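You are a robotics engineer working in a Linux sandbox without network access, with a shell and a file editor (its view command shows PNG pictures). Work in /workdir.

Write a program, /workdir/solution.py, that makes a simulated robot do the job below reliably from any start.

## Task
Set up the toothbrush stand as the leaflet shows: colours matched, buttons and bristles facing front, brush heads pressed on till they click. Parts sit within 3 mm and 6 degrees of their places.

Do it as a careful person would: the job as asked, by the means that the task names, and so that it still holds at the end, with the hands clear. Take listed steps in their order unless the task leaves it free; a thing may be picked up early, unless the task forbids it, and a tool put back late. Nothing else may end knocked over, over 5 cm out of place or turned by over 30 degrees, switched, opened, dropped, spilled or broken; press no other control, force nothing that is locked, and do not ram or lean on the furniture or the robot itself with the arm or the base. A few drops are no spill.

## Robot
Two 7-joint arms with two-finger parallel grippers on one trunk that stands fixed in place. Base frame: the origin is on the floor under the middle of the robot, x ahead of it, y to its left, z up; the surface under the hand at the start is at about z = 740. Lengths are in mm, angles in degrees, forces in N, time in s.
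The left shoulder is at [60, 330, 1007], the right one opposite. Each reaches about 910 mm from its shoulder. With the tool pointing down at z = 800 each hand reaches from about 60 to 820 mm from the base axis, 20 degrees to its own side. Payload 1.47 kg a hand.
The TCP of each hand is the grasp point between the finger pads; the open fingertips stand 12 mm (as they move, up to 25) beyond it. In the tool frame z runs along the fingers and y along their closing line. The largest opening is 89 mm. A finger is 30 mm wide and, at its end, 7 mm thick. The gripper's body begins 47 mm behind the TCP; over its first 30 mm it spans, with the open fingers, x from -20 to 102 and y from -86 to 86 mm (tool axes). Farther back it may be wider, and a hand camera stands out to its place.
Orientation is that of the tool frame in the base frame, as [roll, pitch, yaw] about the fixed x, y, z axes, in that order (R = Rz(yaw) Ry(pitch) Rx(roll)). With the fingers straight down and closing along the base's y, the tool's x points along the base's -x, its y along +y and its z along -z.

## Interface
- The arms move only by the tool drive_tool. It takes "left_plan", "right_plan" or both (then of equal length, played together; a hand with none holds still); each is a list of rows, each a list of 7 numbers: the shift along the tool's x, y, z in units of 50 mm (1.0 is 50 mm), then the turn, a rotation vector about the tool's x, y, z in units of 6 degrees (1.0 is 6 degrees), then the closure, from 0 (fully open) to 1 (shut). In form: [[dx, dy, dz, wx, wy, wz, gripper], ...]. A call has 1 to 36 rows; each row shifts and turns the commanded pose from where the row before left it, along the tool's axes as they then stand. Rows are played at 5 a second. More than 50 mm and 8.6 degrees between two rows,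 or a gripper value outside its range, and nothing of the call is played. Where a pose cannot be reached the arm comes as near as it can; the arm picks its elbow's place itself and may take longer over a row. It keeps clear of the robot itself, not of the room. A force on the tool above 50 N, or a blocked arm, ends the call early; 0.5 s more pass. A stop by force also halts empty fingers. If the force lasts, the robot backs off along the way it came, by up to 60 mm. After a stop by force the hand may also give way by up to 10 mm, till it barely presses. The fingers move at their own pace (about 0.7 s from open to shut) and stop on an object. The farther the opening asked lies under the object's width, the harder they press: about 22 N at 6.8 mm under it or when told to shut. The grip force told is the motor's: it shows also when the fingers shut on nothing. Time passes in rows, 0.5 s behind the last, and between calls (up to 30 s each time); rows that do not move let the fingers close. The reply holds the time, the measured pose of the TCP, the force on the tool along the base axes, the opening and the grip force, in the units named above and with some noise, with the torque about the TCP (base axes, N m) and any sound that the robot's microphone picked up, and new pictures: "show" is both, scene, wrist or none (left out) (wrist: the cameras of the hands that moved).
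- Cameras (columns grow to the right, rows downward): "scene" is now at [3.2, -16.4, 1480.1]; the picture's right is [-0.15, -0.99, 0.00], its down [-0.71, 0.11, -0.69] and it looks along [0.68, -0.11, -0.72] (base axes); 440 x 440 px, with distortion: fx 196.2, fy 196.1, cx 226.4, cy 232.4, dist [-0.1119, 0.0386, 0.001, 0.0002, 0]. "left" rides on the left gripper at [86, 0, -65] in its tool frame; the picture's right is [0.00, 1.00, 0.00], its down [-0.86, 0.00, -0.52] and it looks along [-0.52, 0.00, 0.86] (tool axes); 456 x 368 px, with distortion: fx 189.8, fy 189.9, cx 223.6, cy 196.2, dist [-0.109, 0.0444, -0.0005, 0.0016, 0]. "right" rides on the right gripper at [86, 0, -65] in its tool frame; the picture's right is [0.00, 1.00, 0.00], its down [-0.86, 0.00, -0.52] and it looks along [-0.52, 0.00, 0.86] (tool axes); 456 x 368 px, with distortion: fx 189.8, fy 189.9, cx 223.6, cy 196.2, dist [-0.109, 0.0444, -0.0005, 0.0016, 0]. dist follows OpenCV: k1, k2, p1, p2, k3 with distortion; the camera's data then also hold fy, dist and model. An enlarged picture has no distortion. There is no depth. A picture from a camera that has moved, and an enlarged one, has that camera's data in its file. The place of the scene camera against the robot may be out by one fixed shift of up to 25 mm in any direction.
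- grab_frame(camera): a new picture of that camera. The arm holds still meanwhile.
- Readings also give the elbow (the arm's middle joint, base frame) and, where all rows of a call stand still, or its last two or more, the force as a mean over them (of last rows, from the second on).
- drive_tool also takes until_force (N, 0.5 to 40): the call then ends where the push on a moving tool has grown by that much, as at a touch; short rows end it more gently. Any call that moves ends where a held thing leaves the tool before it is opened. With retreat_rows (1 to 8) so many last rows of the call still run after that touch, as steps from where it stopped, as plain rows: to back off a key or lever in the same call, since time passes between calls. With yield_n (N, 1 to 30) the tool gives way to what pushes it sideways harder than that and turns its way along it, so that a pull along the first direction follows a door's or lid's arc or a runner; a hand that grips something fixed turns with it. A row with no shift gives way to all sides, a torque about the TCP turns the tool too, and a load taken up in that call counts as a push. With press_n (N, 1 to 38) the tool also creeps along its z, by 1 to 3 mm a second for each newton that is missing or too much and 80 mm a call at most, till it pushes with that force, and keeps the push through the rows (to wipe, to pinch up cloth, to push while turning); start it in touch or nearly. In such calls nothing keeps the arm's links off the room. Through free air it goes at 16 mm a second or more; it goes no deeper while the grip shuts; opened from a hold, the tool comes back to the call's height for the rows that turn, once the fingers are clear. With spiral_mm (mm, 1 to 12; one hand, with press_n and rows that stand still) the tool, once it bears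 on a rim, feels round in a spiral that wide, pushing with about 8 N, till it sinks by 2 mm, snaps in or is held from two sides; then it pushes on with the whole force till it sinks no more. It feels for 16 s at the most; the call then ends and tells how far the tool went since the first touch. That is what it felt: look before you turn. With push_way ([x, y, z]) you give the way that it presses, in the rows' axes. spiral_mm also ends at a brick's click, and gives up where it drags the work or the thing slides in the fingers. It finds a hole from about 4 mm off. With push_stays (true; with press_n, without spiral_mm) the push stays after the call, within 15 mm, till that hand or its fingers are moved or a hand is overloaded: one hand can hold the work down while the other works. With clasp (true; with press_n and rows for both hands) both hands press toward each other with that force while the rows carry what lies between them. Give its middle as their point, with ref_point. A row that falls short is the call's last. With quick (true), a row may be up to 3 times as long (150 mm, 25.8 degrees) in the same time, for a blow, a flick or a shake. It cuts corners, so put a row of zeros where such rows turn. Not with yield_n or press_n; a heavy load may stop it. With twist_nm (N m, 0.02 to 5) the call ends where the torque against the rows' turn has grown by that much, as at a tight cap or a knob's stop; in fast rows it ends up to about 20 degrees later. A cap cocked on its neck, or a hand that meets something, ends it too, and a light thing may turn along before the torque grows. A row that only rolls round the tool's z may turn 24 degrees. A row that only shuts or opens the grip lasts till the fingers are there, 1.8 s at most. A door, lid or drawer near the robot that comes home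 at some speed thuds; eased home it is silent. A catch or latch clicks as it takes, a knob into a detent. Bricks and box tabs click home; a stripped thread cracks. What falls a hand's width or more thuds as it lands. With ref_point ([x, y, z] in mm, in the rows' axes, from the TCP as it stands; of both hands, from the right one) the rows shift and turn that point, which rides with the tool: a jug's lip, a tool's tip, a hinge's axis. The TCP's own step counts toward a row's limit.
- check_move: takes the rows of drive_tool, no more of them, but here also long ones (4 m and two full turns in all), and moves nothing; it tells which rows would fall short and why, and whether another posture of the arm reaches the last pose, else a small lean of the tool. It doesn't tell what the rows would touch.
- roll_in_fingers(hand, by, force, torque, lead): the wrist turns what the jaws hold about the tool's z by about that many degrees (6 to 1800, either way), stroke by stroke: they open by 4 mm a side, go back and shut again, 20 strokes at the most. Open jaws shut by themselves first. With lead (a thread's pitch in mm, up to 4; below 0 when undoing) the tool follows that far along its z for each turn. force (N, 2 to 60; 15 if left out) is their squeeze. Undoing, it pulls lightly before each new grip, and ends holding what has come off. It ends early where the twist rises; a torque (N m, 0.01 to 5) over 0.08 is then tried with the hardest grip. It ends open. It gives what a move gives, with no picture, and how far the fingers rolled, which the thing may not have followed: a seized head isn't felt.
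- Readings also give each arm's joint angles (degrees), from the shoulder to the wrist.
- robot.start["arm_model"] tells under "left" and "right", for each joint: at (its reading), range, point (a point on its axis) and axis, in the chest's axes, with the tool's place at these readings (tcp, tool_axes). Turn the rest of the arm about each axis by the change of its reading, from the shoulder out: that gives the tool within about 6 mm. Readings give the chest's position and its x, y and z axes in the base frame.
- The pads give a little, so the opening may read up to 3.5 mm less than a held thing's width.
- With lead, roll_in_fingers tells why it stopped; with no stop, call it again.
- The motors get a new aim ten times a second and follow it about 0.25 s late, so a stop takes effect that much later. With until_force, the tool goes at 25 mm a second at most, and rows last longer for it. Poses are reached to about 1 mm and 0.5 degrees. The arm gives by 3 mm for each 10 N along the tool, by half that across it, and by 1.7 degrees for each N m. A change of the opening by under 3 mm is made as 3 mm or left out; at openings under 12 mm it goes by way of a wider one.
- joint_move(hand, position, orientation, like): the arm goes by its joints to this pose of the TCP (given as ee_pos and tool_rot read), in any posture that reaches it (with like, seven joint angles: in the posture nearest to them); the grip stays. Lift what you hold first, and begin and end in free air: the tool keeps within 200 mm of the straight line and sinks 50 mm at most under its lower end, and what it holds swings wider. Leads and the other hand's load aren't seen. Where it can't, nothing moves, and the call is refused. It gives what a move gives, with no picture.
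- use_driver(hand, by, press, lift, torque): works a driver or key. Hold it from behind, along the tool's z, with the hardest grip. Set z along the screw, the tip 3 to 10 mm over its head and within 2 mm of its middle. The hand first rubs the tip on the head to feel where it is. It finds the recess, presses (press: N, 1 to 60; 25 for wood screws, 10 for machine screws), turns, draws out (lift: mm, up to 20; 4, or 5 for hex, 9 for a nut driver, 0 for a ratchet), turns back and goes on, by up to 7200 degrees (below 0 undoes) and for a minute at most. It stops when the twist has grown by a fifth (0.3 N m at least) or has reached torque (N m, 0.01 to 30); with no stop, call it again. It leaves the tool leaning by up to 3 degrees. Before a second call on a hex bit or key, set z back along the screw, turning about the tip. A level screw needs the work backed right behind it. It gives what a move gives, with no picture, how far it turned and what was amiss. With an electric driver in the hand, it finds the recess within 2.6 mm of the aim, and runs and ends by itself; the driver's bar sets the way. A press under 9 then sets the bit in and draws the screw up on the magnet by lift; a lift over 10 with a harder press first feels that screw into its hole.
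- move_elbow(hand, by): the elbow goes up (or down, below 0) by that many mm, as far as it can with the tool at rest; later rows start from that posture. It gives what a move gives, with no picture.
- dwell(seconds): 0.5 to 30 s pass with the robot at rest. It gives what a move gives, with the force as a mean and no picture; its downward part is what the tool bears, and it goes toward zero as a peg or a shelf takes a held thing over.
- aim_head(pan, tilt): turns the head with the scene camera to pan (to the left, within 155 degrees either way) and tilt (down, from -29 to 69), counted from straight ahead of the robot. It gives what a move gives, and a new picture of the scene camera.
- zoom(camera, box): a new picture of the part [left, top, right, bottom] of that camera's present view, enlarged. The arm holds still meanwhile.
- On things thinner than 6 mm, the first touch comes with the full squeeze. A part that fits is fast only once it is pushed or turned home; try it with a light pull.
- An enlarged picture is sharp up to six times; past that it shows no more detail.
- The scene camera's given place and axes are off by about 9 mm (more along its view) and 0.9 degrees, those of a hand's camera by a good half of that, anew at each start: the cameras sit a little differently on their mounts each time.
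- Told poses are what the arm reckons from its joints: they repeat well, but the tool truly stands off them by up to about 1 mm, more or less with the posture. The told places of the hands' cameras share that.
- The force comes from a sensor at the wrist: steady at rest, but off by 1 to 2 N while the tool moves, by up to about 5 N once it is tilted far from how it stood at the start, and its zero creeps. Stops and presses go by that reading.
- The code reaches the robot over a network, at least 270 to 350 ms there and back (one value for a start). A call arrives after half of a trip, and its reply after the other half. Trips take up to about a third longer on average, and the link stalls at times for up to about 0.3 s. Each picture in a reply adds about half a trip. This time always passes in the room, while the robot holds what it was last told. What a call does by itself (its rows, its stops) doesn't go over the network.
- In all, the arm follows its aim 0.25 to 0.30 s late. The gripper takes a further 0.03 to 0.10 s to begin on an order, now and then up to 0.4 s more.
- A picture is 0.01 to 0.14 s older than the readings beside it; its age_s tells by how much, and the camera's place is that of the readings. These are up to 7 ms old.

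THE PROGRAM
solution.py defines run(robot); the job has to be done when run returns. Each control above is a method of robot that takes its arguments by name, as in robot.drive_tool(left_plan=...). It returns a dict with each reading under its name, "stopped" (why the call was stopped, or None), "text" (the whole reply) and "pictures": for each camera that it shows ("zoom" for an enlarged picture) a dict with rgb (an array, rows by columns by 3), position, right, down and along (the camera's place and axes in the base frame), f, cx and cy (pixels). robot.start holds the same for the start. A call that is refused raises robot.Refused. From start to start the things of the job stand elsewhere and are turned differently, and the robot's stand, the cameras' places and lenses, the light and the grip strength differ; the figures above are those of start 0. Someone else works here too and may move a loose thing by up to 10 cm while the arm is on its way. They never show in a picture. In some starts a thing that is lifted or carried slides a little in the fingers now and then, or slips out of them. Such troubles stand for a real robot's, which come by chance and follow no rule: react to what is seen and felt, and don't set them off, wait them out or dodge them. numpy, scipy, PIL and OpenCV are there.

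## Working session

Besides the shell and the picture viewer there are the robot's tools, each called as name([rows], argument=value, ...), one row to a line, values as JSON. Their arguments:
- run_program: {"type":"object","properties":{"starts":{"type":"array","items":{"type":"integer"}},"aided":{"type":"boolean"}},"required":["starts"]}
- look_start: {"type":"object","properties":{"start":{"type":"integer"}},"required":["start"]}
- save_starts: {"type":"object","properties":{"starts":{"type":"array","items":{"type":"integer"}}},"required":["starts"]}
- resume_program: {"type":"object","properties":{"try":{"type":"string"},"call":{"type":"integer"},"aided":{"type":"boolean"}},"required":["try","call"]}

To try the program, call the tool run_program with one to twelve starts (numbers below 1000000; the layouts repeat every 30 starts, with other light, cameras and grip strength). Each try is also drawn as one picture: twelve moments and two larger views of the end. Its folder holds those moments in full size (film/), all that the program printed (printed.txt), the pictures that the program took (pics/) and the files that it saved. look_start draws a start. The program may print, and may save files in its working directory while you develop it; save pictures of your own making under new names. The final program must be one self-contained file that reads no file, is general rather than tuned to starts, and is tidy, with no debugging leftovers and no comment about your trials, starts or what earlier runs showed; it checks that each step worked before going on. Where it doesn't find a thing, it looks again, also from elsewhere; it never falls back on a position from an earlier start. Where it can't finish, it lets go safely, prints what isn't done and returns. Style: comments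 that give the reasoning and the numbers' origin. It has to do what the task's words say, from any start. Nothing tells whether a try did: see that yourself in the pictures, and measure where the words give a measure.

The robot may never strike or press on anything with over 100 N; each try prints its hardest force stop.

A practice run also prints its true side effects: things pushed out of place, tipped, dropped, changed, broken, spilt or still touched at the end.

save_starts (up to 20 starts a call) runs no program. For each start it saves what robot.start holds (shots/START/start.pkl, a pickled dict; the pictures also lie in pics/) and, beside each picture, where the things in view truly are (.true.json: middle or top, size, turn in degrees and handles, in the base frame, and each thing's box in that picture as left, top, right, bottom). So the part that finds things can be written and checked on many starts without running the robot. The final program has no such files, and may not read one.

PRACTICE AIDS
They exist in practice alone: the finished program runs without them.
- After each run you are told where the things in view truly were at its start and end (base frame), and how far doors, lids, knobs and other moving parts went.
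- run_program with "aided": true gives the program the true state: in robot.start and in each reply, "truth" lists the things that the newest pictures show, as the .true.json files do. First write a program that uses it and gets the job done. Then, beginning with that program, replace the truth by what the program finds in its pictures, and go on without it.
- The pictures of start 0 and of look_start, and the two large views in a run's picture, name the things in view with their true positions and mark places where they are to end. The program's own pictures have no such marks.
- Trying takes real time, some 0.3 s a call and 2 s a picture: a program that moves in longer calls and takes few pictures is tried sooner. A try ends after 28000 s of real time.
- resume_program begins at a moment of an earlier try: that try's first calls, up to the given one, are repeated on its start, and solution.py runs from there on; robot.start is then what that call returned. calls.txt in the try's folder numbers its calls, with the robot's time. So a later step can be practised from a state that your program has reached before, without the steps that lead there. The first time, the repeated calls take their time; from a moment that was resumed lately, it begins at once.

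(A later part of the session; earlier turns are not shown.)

```bash
cd /workdir; ls; wc -l src/*.py
```

```text
build.py
dev
edit.py
montage.py
pics
resume.py
runs
shots
solution.py
src
start0
tmp
   95 src/a_geom.py
  121 src/b_shapes.py
  201 src/c_arm.py
  259 src/d_vision.py
  298 src/e_parts.py
  208 src/f_scene.py
  223 src/g_find.py
  523 src/h_job.py
   14 src/i_run.py
 1942 total
```

```bash
cd /workdir; cat src/a_geom.py src/b_shapes.py src/c_arm.py
```

```text
"""Sets up the toothbrush stand in the leaflet's order: drip pan; tube, timer and
beaker; handles; name rings; brush heads; hoods.

Each hand first calibrates its camera on the stand. Every part is then found by fitting
its outline to pictures, gripped, measured again in the fingers just over its place, set
in under a force limit and checked in a new picture. A part that is not where it was is
searched for, and one that has fallen over is stood up first.

Lengths are in mm, angles in degrees. Poses are 4x4 matrices. The stand's frame and each
part's frame have z up and x toward the back, so "facing front" is a yaw of zero.
"""
import functools
import heapq
import itertools

import cv2
import numpy as np
from scipy.ndimage import gaussian_filter1d
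from scipy.spatial import ConvexHull, KDTree
from scipy.spatial.transform import Rotation

UP = np.array([0.0, 0.0, 1.0])


class Setback(Exception):
    """A step did not work; the part is looked for afresh and tried again."""


class Lost(Exception):
    """A part cannot be found."""


# ---------------------------------------------------------------- poses

def shift(x=0.0, y=0.0, z=0.0):
    pose = np.eye(4)
    pose[:3, 3] = x, y, z
    return pose


def turn(x=0.0, y=0.0, z=0.0):
    """The turn by a rotation vector in degrees."""
    pose = np.eye(4)
    pose[:3, :3] = Rotation.from_rotvec([x, y, z], degrees=True).as_matrix()
    return pose


def nudge(six):
    return shift(*six[:3]) @ turn(*six[3:])


def inverse(pose):
    return np.linalg.inv(pose)


def carry(pose, points):
    return np.asarray(points, float) @ pose[:3, :3].T + pose[:3, 3]


def rotation_of(pose):
    return Rotation.from_matrix(pose[:3, :3]).as_rotvec(degrees=True)


def placed_at(pose, point):
    out = pose.copy()
    out[:3, 3] = point
    return out


def yaw_of(pose):
    """The heading of the y axis, which stays level in upright parts and in grasps."""
    return np.degrees(np.arctan2(-pose[0, 1], pose[1, 1]))


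def lean_of(pose):
    return np.degrees(np.arccos(np.clip(pose[2, 2], -1, 1)))


def wrap(angle, period=360.0):
    return (angle + period / 2) % period - period / 2


def norm(vector):
    return np.linalg.norm(vector, axis=-1)


def ramp(value, low, high):
    return np.clip((value - low) / (high - low), 0, 1)


def facing(yaw, tilt=0.0):
    """A tool orientation with a level closing line. At yaw 0 the camera is on the robot's
    side; a positive tilt lowers the camera and points the fingers away from it."""
    return turn(z=yaw) @ turn(y=180 - tilt)


# ---------------------------------------------------------------- shapes

# Heights of the surfaces over the floor, and all sizes below, are measured in pictures.
TABLE, TRAY, PEDESTAL, STAND_TOP = 740.0, 744.0, 751.0, 781.0
HOLE_DEPTH = 18.0


class Piece:
    """A convex solid of one colour. Without a colour it has no outline worth seeking."""

    def __init__(self, colour, points):
        self.colour, self.points = colour, np.array(points, float)
        self.faces = np.unique(ConvexHull(self.points).equations.round(5), axis=0)
        self.middle = (self.points.min(0) + self.points.max(0)) / 2
        self.radius = norm(self.points - self.middle).max()

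    def entry(self, eye, rays):
        """Where each ray from the eye enters, in lengths of that ray; inf for a miss."""
        out = np.full(len(rays), np.inf)
        ahead = self.middle - eye
        near = (rays @ ahead) ** 2 > (ahead @ ahead - self.radius ** 2) * (rays ** 2).sum(1)
        if not near.any():
            return out
        rate = rays[near] @ self.faces[:, :3].T + 1e-12
        reach = -(self.faces[:, :3] @ eye + self.faces[:, 3]) / rate
        enter = np.where(rate < 0, reach, 0).max(1)
        leave = np.where(rate > 0, reach, np.inf).min(1)
        out[near] = np.where(enter < leave, enter, np.inf)
        return out

    def skin(self, pitch):
        """Points on the surface, about a pitch apart."""
        low, high = self.points.min(0), self.points.max(0)
        counts = np.ceil((high - low) / pitch).astype(int) + 1
        grid = np.stack(np.meshgrid(*map(np.linspace, low, high, counts)), -1).reshape(-1, 3)
        gaps = grid @ self.faces[:, :3].T + self.faces[:, 3]
        gap = gaps.max(1, keepdims=True)
        return (grid - gap * self.faces[gaps.argmax(1), :3])[np.abs(gap[:, 0]) < pitch / 2]


def oval(z, depth, width, x=0.0, y=0.0):
    angles = np.linspace(0, 2 * np.pi, 40, endpoint=False)
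    return np.c_[x + depth * np.cos(angles), y + width * np.sin(angles), np.full(40, z)]


def lathe(colour, *profile, x=0.0, y=0.0):
    """A round piece through (height, radius) pairs."""
    return Piece(colour, np.vstack([oval(z, r, r, x, y) for z, r in profile]))


def box(colour, xs, ys, zs, bevel=0.0):
    corners = np.array(list(itertools.product(xs, ys, zs)), float)
    inward = bevel * np.sign(corners.mean(0) - corners)
    return Piece(colour, np.unique(np.vstack([corners + inward * axes for axes in 1 - np.eye(3)]), axis=0))


HANDLE_HOLES = {"blue": 72.0, "pink": 0.0, "green": -72.0}       # y, on the line x = 0
TUBE_HOLE, TIMER_HOLE, BOSS = (64.0, 86.0), (64.0, 26.0), (64.0, -54.0)


def stand_top():
    """What is seen on the stand, as wafers laid on one another. The origin is the mouth of
    the pink hole."""
    pieces = [box("pale", (-30, 98), (-115, 115), (-0.1, 0))]
    for colour, y in HANDLE_HOLES.items():
        pieces += [lathe(colour, (0, 18.6), (0.02, 18.6), y=y),
                   lathe("pale", (0, 15.6), (0.04, 15.6), y=y)]
    for (x, y), r in ((TUBE_HOLE, 14.25), (TIMER_HOLE, 12.35)):
        pieces.append(lathe("any", (0, r), (0.02, r), x=x, y=y))
    return pieces + [lathe(None, (0, 23.5), (9, 23.5), x=BOSS[0], y=BOSS[1])]


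PLAIN_SPOTS = [(30, -95, 0), (30, 95, 0), (32, 0, 0), (85, 55, 0), (-20, -36, 0)]       # white, on its top
STAND_BODY = box(None, (-30, 98), (-115, 115), (TABLE - STAND_TOP, -0.2))
# Room enough for the leaflet, which stands somewhere behind and leans back.
LEAFLET = Piece(None, [(x, y, z) for y in (-240, 240) for x, z in ((155, -41), (300, -41), (300, 260), (225, 260))])


def pan_shape():
    return [box("teal", (0, 62), (-95, 95), (0, 12.5), 0.6), box("teal", (-22, 1), (-9, 9), (0, 14), 1.2)]


def tube_shape():
    ovals = [oval(*section) for section in ((18, 14.2, 13.7), (32, 14, 15.2), (55, 12, 16.5), (80, 8.2, 18),
                                            (102, 3.6, 19.4), (125, 1, 20.5))]
    body = [Piece("pale", np.vstack(part)) for part in (ovals[:4], ovals[3:5], ovals[4:])]
    return body + [lathe("red", (0, 13.6), (18, 13.6))]


def timer_shape():
    return [lathe("purple", (66, 11.9), (84.5, 11.9), (86, 10.4)),
            lathe("purple", (0, 10.4), (1.5, 11.9), (21, 11.9)), lathe(None, (21, 11), (66, 11))]


def beaker_shape():
    return [lathe("orange", (0, 28.8), (73, 24.5), (75, 22.9))]


def handle_shape(colour):
    panel = [(x, side * y, z) for side in (-1, 1) for x, y, zs in ((-11.9, 5.4, (49, 100)), (-13.9, 4.5, (50, 99)))
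             for z in zs]
    return [lathe(colour, (0, 12), (2, 13), (104.5, 13), (130, 9.55)), Piece("white", panel),
            lathe("white", (130, 3.9), (135, 3.9)), lathe("any", (135, 2.1), (152, 2.1), (154, 1.5))]


def ring_shape(colour):
    """Its wall is often lost in shadow; its face and its hole show better."""
    return [lathe(colour, (0, 9.4), (4.5, 9.4), (5, 8.9)), lathe("any", (4.99, 8.9), (5.01, 8.9)),
            lathe("any", (-0.02, 4.5), (5.02, 4.5))]


def head_shape():
    tufts = [box(colour, (-11, -1.9), (-4.45, 4.45), zs) for colour, zs in
             (("pale", (52, 58.3)), ("any", (58.3, 64.7)), ("pale", (64.7, 70.5)))]
    return [lathe("pale", (0, 7.4), (20, 6.3), (38, 2.9)), lathe("pale", (38, 2.9), (52, 2.9)),
            box("pale", (-1.9, 2.2), (-5.25, 5.25), (51.5, 71.8))] + tufts


def hood_shape(colour):
    return [box(colour, (-9.3, 9.3), (-8.05, 8.05), (0, 24.8))]

# ---------------------------------------------------------------- arms

FULL_OPENING = 88.7
FOLDED = 155.0                                       # the wrist comes little nearer to the shoulder
DROPPED = "the held thing left the tool"             # in the robot's own words
SLID = "it has slid in the fingers"
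CAMERA_PLACE = (86.0, 0.0, -65.0)                    # in the tool frame, as specified


def finger_reach(opening):
    """How far the fingertips stand beyond the TCP: they swing on 55 mm links, from the
    specified 12 mm when open to 25 mm at an opening of 18 mm."""
    return np.sqrt(55.0 ** 2 - (opening / 2 - 9.0) ** 2) - 30.0


def finger_pieces(opening):
    """Both fingers: 30 mm wide, 7 mm thick at the tip and 14 mm from just behind it."""
    inner, tip = opening / 2, finger_reach(opening)
    section = [(inner, tip), (inner + 7, tip), (inner + 14, tip - 9), (inner + 14, -47), (inner, -47)]
    return [Piece(None, [(x, side * y, z) for x in (-15, 15) for y, z in section]) for side in (-1, 1)]


# The rest of the hand, as the other hand's camera shows it: palm, camera, the box across
# from it, and wrist.
HAND = [Piece(None, [(i * x, j * y, z) for i in (-1, 1) for j in (-1, 1)
                     for x, y, z in ((20, 52, -47), (38, 55, -160))]),
        box(None, (70, 112), (-18, 18), (-105, -60)), box(None, (30, 85), (-8, 8), (-130, -85)),
        box(None, (-61, -30), (-19, 19), (-127, -73)), lathe(None, (-160, 42), (-220, 75), (-320, 85))]


@functools.lru_cache
def hand_pieces(opening):
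    """The whole hand, with the links that swing out from the knuckles as it opens."""
    knuckle, elbow = finger_reach(opening) - 38, 54 + 0.37 * opening
    section = [(opening / 2 + 14, knuckle), (elbow, knuckle - 27), (elbow, -78), (opening / 2, -78)]
    links = [Piece(None, [(x, side * y, z) for x in (-15, 15) for y, z in section]) for side in (-1, 1)]
    return finger_pieces(opening) + links + HAND


class Arm:
    def __init__(self, robot, side):
        self.robot, self.side = robot, side
        self.sign = 1 if side == "left" else -1
        self.shoulder = np.array([60.0, 330.0 * self.sign, 1007.0])
        self.park = shift(350, 450 * self.sign, 1080) @ facing(60 * self.sign)
        self.lens = robot.start["pictures"][side]
        self.mount = np.eye(4)        # the true camera in the frame of the told one
        self.bias = np.eye(4)         # corrects this arm's reckoning so that both arms agree
        self.centring = np.eye(4)     # from the told TCP to the fingers' middle, as the camera has it
        self.offset = np.zeros(3)     # from the told TCP to where the camera's told place puts it
        self.white = np.array([1.08, 1.0, 0.92])     # how the camera renders white; at first a usual cast
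        self.closure = 0.0
        self.load = self.held = None  # the part in the fingers and its pose in the tool frame
        self.taken = None             # that pose when it was taken
        self.gripped = 0.0            # the opening then
        self.sag = 0.0                # how far it may have slid down since
        self.heard = ""
        self.read(robot.start)
        self.aim = self.tool.copy()   # our estimate of the commanded pose

    def read(self, reply):
        self.tool = shift(*reply[self.side + "_ee_pos"])
        angles = reply[self.side + "_tool_rot"]
        self.tool[:3, :3] = Rotation.from_euler("xyz", angles, degrees=True).as_matrix()
        self.tool = shift(*self.offset) @ self.bias @ self.tool @ self.centring
        self.opening = reply[self.side + "_gripper_width"]
        self.force = np.array(reply[self.side + "_force"])
        self.joints = np.array(reply[self.side + "_joint angles"])

    def stretch(self, pose):
        """Shoulder-to-wrist distance that a tool pose needs at least. By the arm model the
        wrist lies 247 mm behind the TCP and 76 mm off its axis; 649 mm is a straight arm."""
        x, y, z = carry(inverse(pose), self.shoulder)
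        return np.hypot(np.hypot(x, y) - 76, z + 247)

    def roll(self, pose):
        """The camera's angle about the tool's axis, counted from the shoulder's side. The
        last joint cannot take the camera under the forearm, which is at 0 and 360; a
        lowered elbow gives some room below 0."""
        x, y, _ = carry(inverse(pose), self.shoulder)
        return (self.sign * np.degrees(np.arctan2(y, x)) + 25) % 360 - 25

    def strain(self, pose):
        """Zero for a pose well within reach, rising toward the limits, and inf beyond."""
        stretch, roll = self.stretch(pose), self.roll(pose)
        if not FOLDED < stretch < 628 or not -5 < roll < 325:
            return np.inf
        return 5 * ramp(stretch, 580, 628) ** 2 + ramp(stretch, 240, FOLDED) + 2 * ramp(abs(roll - 160), 130, 165)

    def path(self, start, goal, step):
        """Poses along a straight line, turning the way round that the last joint allows."""
        spin = wrap(yaw_of(goal) - yaw_of(start))
        rest = rotation_of(inverse(turn(z=spin) @ start) @ goal)

        def at(share, spin):
            point = start[:3, 3] + share * (goal[:3, 3] - start[:3, 3])
            return placed_at(turn(z=share * spin) @ start @ turn(*share * rest), point)

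        if abs(spin) > 25:
            rolls = np.unwrap([self.roll(at(s, spin)) for s in np.linspace(0, 1, 13)], period=360)
            spin += 360 * self.sign * round((self.roll(goal) - rolls[-1]) / 360)
        length = norm(goal[:3, 3] - start[:3, 3])
        count = int(np.ceil(max(length / step, (abs(spin) + norm(rest)) / 8, 1)))
        return [at(k / count, spin) for k in range(1, count + 1)]

    def rows(self, poses, start):
        rows = []
        for pose in poses:
            change = self.centring @ inverse(start) @ pose @ inverse(self.centring)
            rows.append([*change[:3, 3] / 50, *rotation_of(change) / 6, self.closure])
            start = pose
        return [[float(value) for value in row] for row in rows]

    def drive(self, rows, **options):
        reply = self.robot.drive_tool(**{self.side + "_plan": rows}, **options)
        self.read(reply)
        self.heard += "".join(line for line in reply["text"].split("\n") if "heard" in line)
        if self.load and self.opening < self.gripped - 4:
            return DROPPED if self.opening < 1 else SLID
        return reply["stopped"]

    def poses(self, goals, step):
        poses = [self.aim]
        for goal in goals:
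            poses += self.path(poses[-1], goal, step)
        return poses

    def can_follow(self, *goals):
        poses = self.poses(goals, 40.0)
        poses = poses[::-(len(poses) // 35 + 1)][::-1]
        reply = self.robot.check_move(**{self.side + "_plan": self.rows(poses, self.aim)})
        return "fall short" not in reply["text"]

    def move(self, *goals, step=40.0, trust=0.4, **options):
        """Goes through the goals at so many mm a row and returns why it was stopped, if it
        was. The arm settles up to 1 mm off its command, differently each time, so only the
        share `trust` of a miss is taken into our estimate of the command."""
        poses = self.poses(goals, step)
        for first in range(0, len(poses) - 1, 36):
            stopped = self.drive(self.rows(poses[first + 1:first + 37], poses[first]), **options)
            if stopped:
                self.aim = self.tool.copy()
                return stopped
        miss = inverse(poses[-1]) @ self.tool
        if norm(miss[:3, 3]) > 8 or norm(rotation_of(miss)) > 5:
            self.aim = self.tool.copy()
            return "the arm fell short"
        self.aim = poses[-1] @ shift(*trust * miss[:3, 3]) @ turn(*min(trust, 0.3) * rotation_of(miss))
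        return None

    def straighten(self):
        """At the parking place, takes the posture with the elbow up and the last joint on
        the side of its limit that roll() assumes. The arm's own choice drifts from it."""
        angles = Rotation.from_matrix(self.park[:3, :3]).as_euler("xyz", degrees=True)
        self.read(self.robot.joint_move(hand=self.side, position=self.park[:3, 3].tolist(),
                                        orientation=angles.tolist(), like=[5, -38, -22, 130, -12, 85, -130]))
        self.aim = self.tool.copy()

    def grip(self, opening):
        self.closure = float(np.clip(1 - opening / FULL_OPENING, 0, 1))
        self.drive([[0.0] * 6 + [self.closure]] * 2)

    def centre(self):
        """Calibration leaves the camera up to 1.5 mm off, more than a hood has room for, so the
        tool frame is moved to where the camera sees the middle between the pads."""
        self.grip(16)
        half, tip = self.opening / 2, finger_reach(self.opening)
        view = self.look(carry(self.tool, [(15, 0, tip), (-15, 0, tip - 15)]), half + 3)
        view.fingers = []
        pads = [box("dark", (-14, 14), (side * half, side * 60), (-30, tip - 1)) for side in (-1, 1)]
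        pose, found = fit(pads, self.tool, [view], (2, 2, 2, 0.01, 0.01, 0.01), 3, about=self.tool)
        step = shift(y=(inverse(self.tool) @ pose)[1, 3])
        self.centring, self.tool, self.aim = self.centring @ step, self.tool @ step, self.aim @ step

    def look(self, points=None, margin=0.0):
        """An enlarged picture of the points with a margin in mm, or of the whole field."""
        lens = self.lens
        size = np.array(lens["rgb"].shape[1::-1], float)
        low, high = np.zeros(2), size
        if points is not None:
            camera = self.tool @ shift(*CAMERA_PLACE) @ turn(y=-31.2) @ turn(z=90) @ self.mount
            seen = carry(inverse(camera), points)
            depth = np.maximum(seen[:, 2:], 30)
            flat = np.vstack([(seen[:, :2] - margin) / depth, (seen[:, :2] + margin) / depth])
            flat = np.clip(flat, -1.4, 1.4)
            square = (flat ** 2).sum(1, keepdims=True)
            bent = flat * (1 + lens["dist"][0] * square + lens["dist"][1] * square ** 2)
            pixels = bent * lens["f"] + [lens["cx"], lens["cy"]]
            # Past six times, an enlargement shows no more detail.
            half = np.clip(np.ptp(pixels, axis=0) / 2, size / 12, size / 2)
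            middle = np.clip((pixels.min(0) + pixels.max(0)) / 2, half, size - half)
            low, high = np.maximum(middle - half, 0), np.minimum(middle + half, size)
        picture = self.robot.zoom(camera=self.side, box=[float(v) for v in (*low, *high)])["pictures"]["zoom"]
        # The told TCP and the camera's told place disagree by up to 2 mm. All that is seen hangs
        # on the camera, so the TCP is moved to suit it. Part of a miss is the arm's settling.
        miss = carry(self.bias, picture["position"]) - carry(self.tool @ inverse(self.centring), CAMERA_PLACE)
        self.offset += miss / 2
        self.tool, self.aim = shift(*miss) @ self.tool, shift(*miss / 2) @ self.aim
        return View(picture, self)
```

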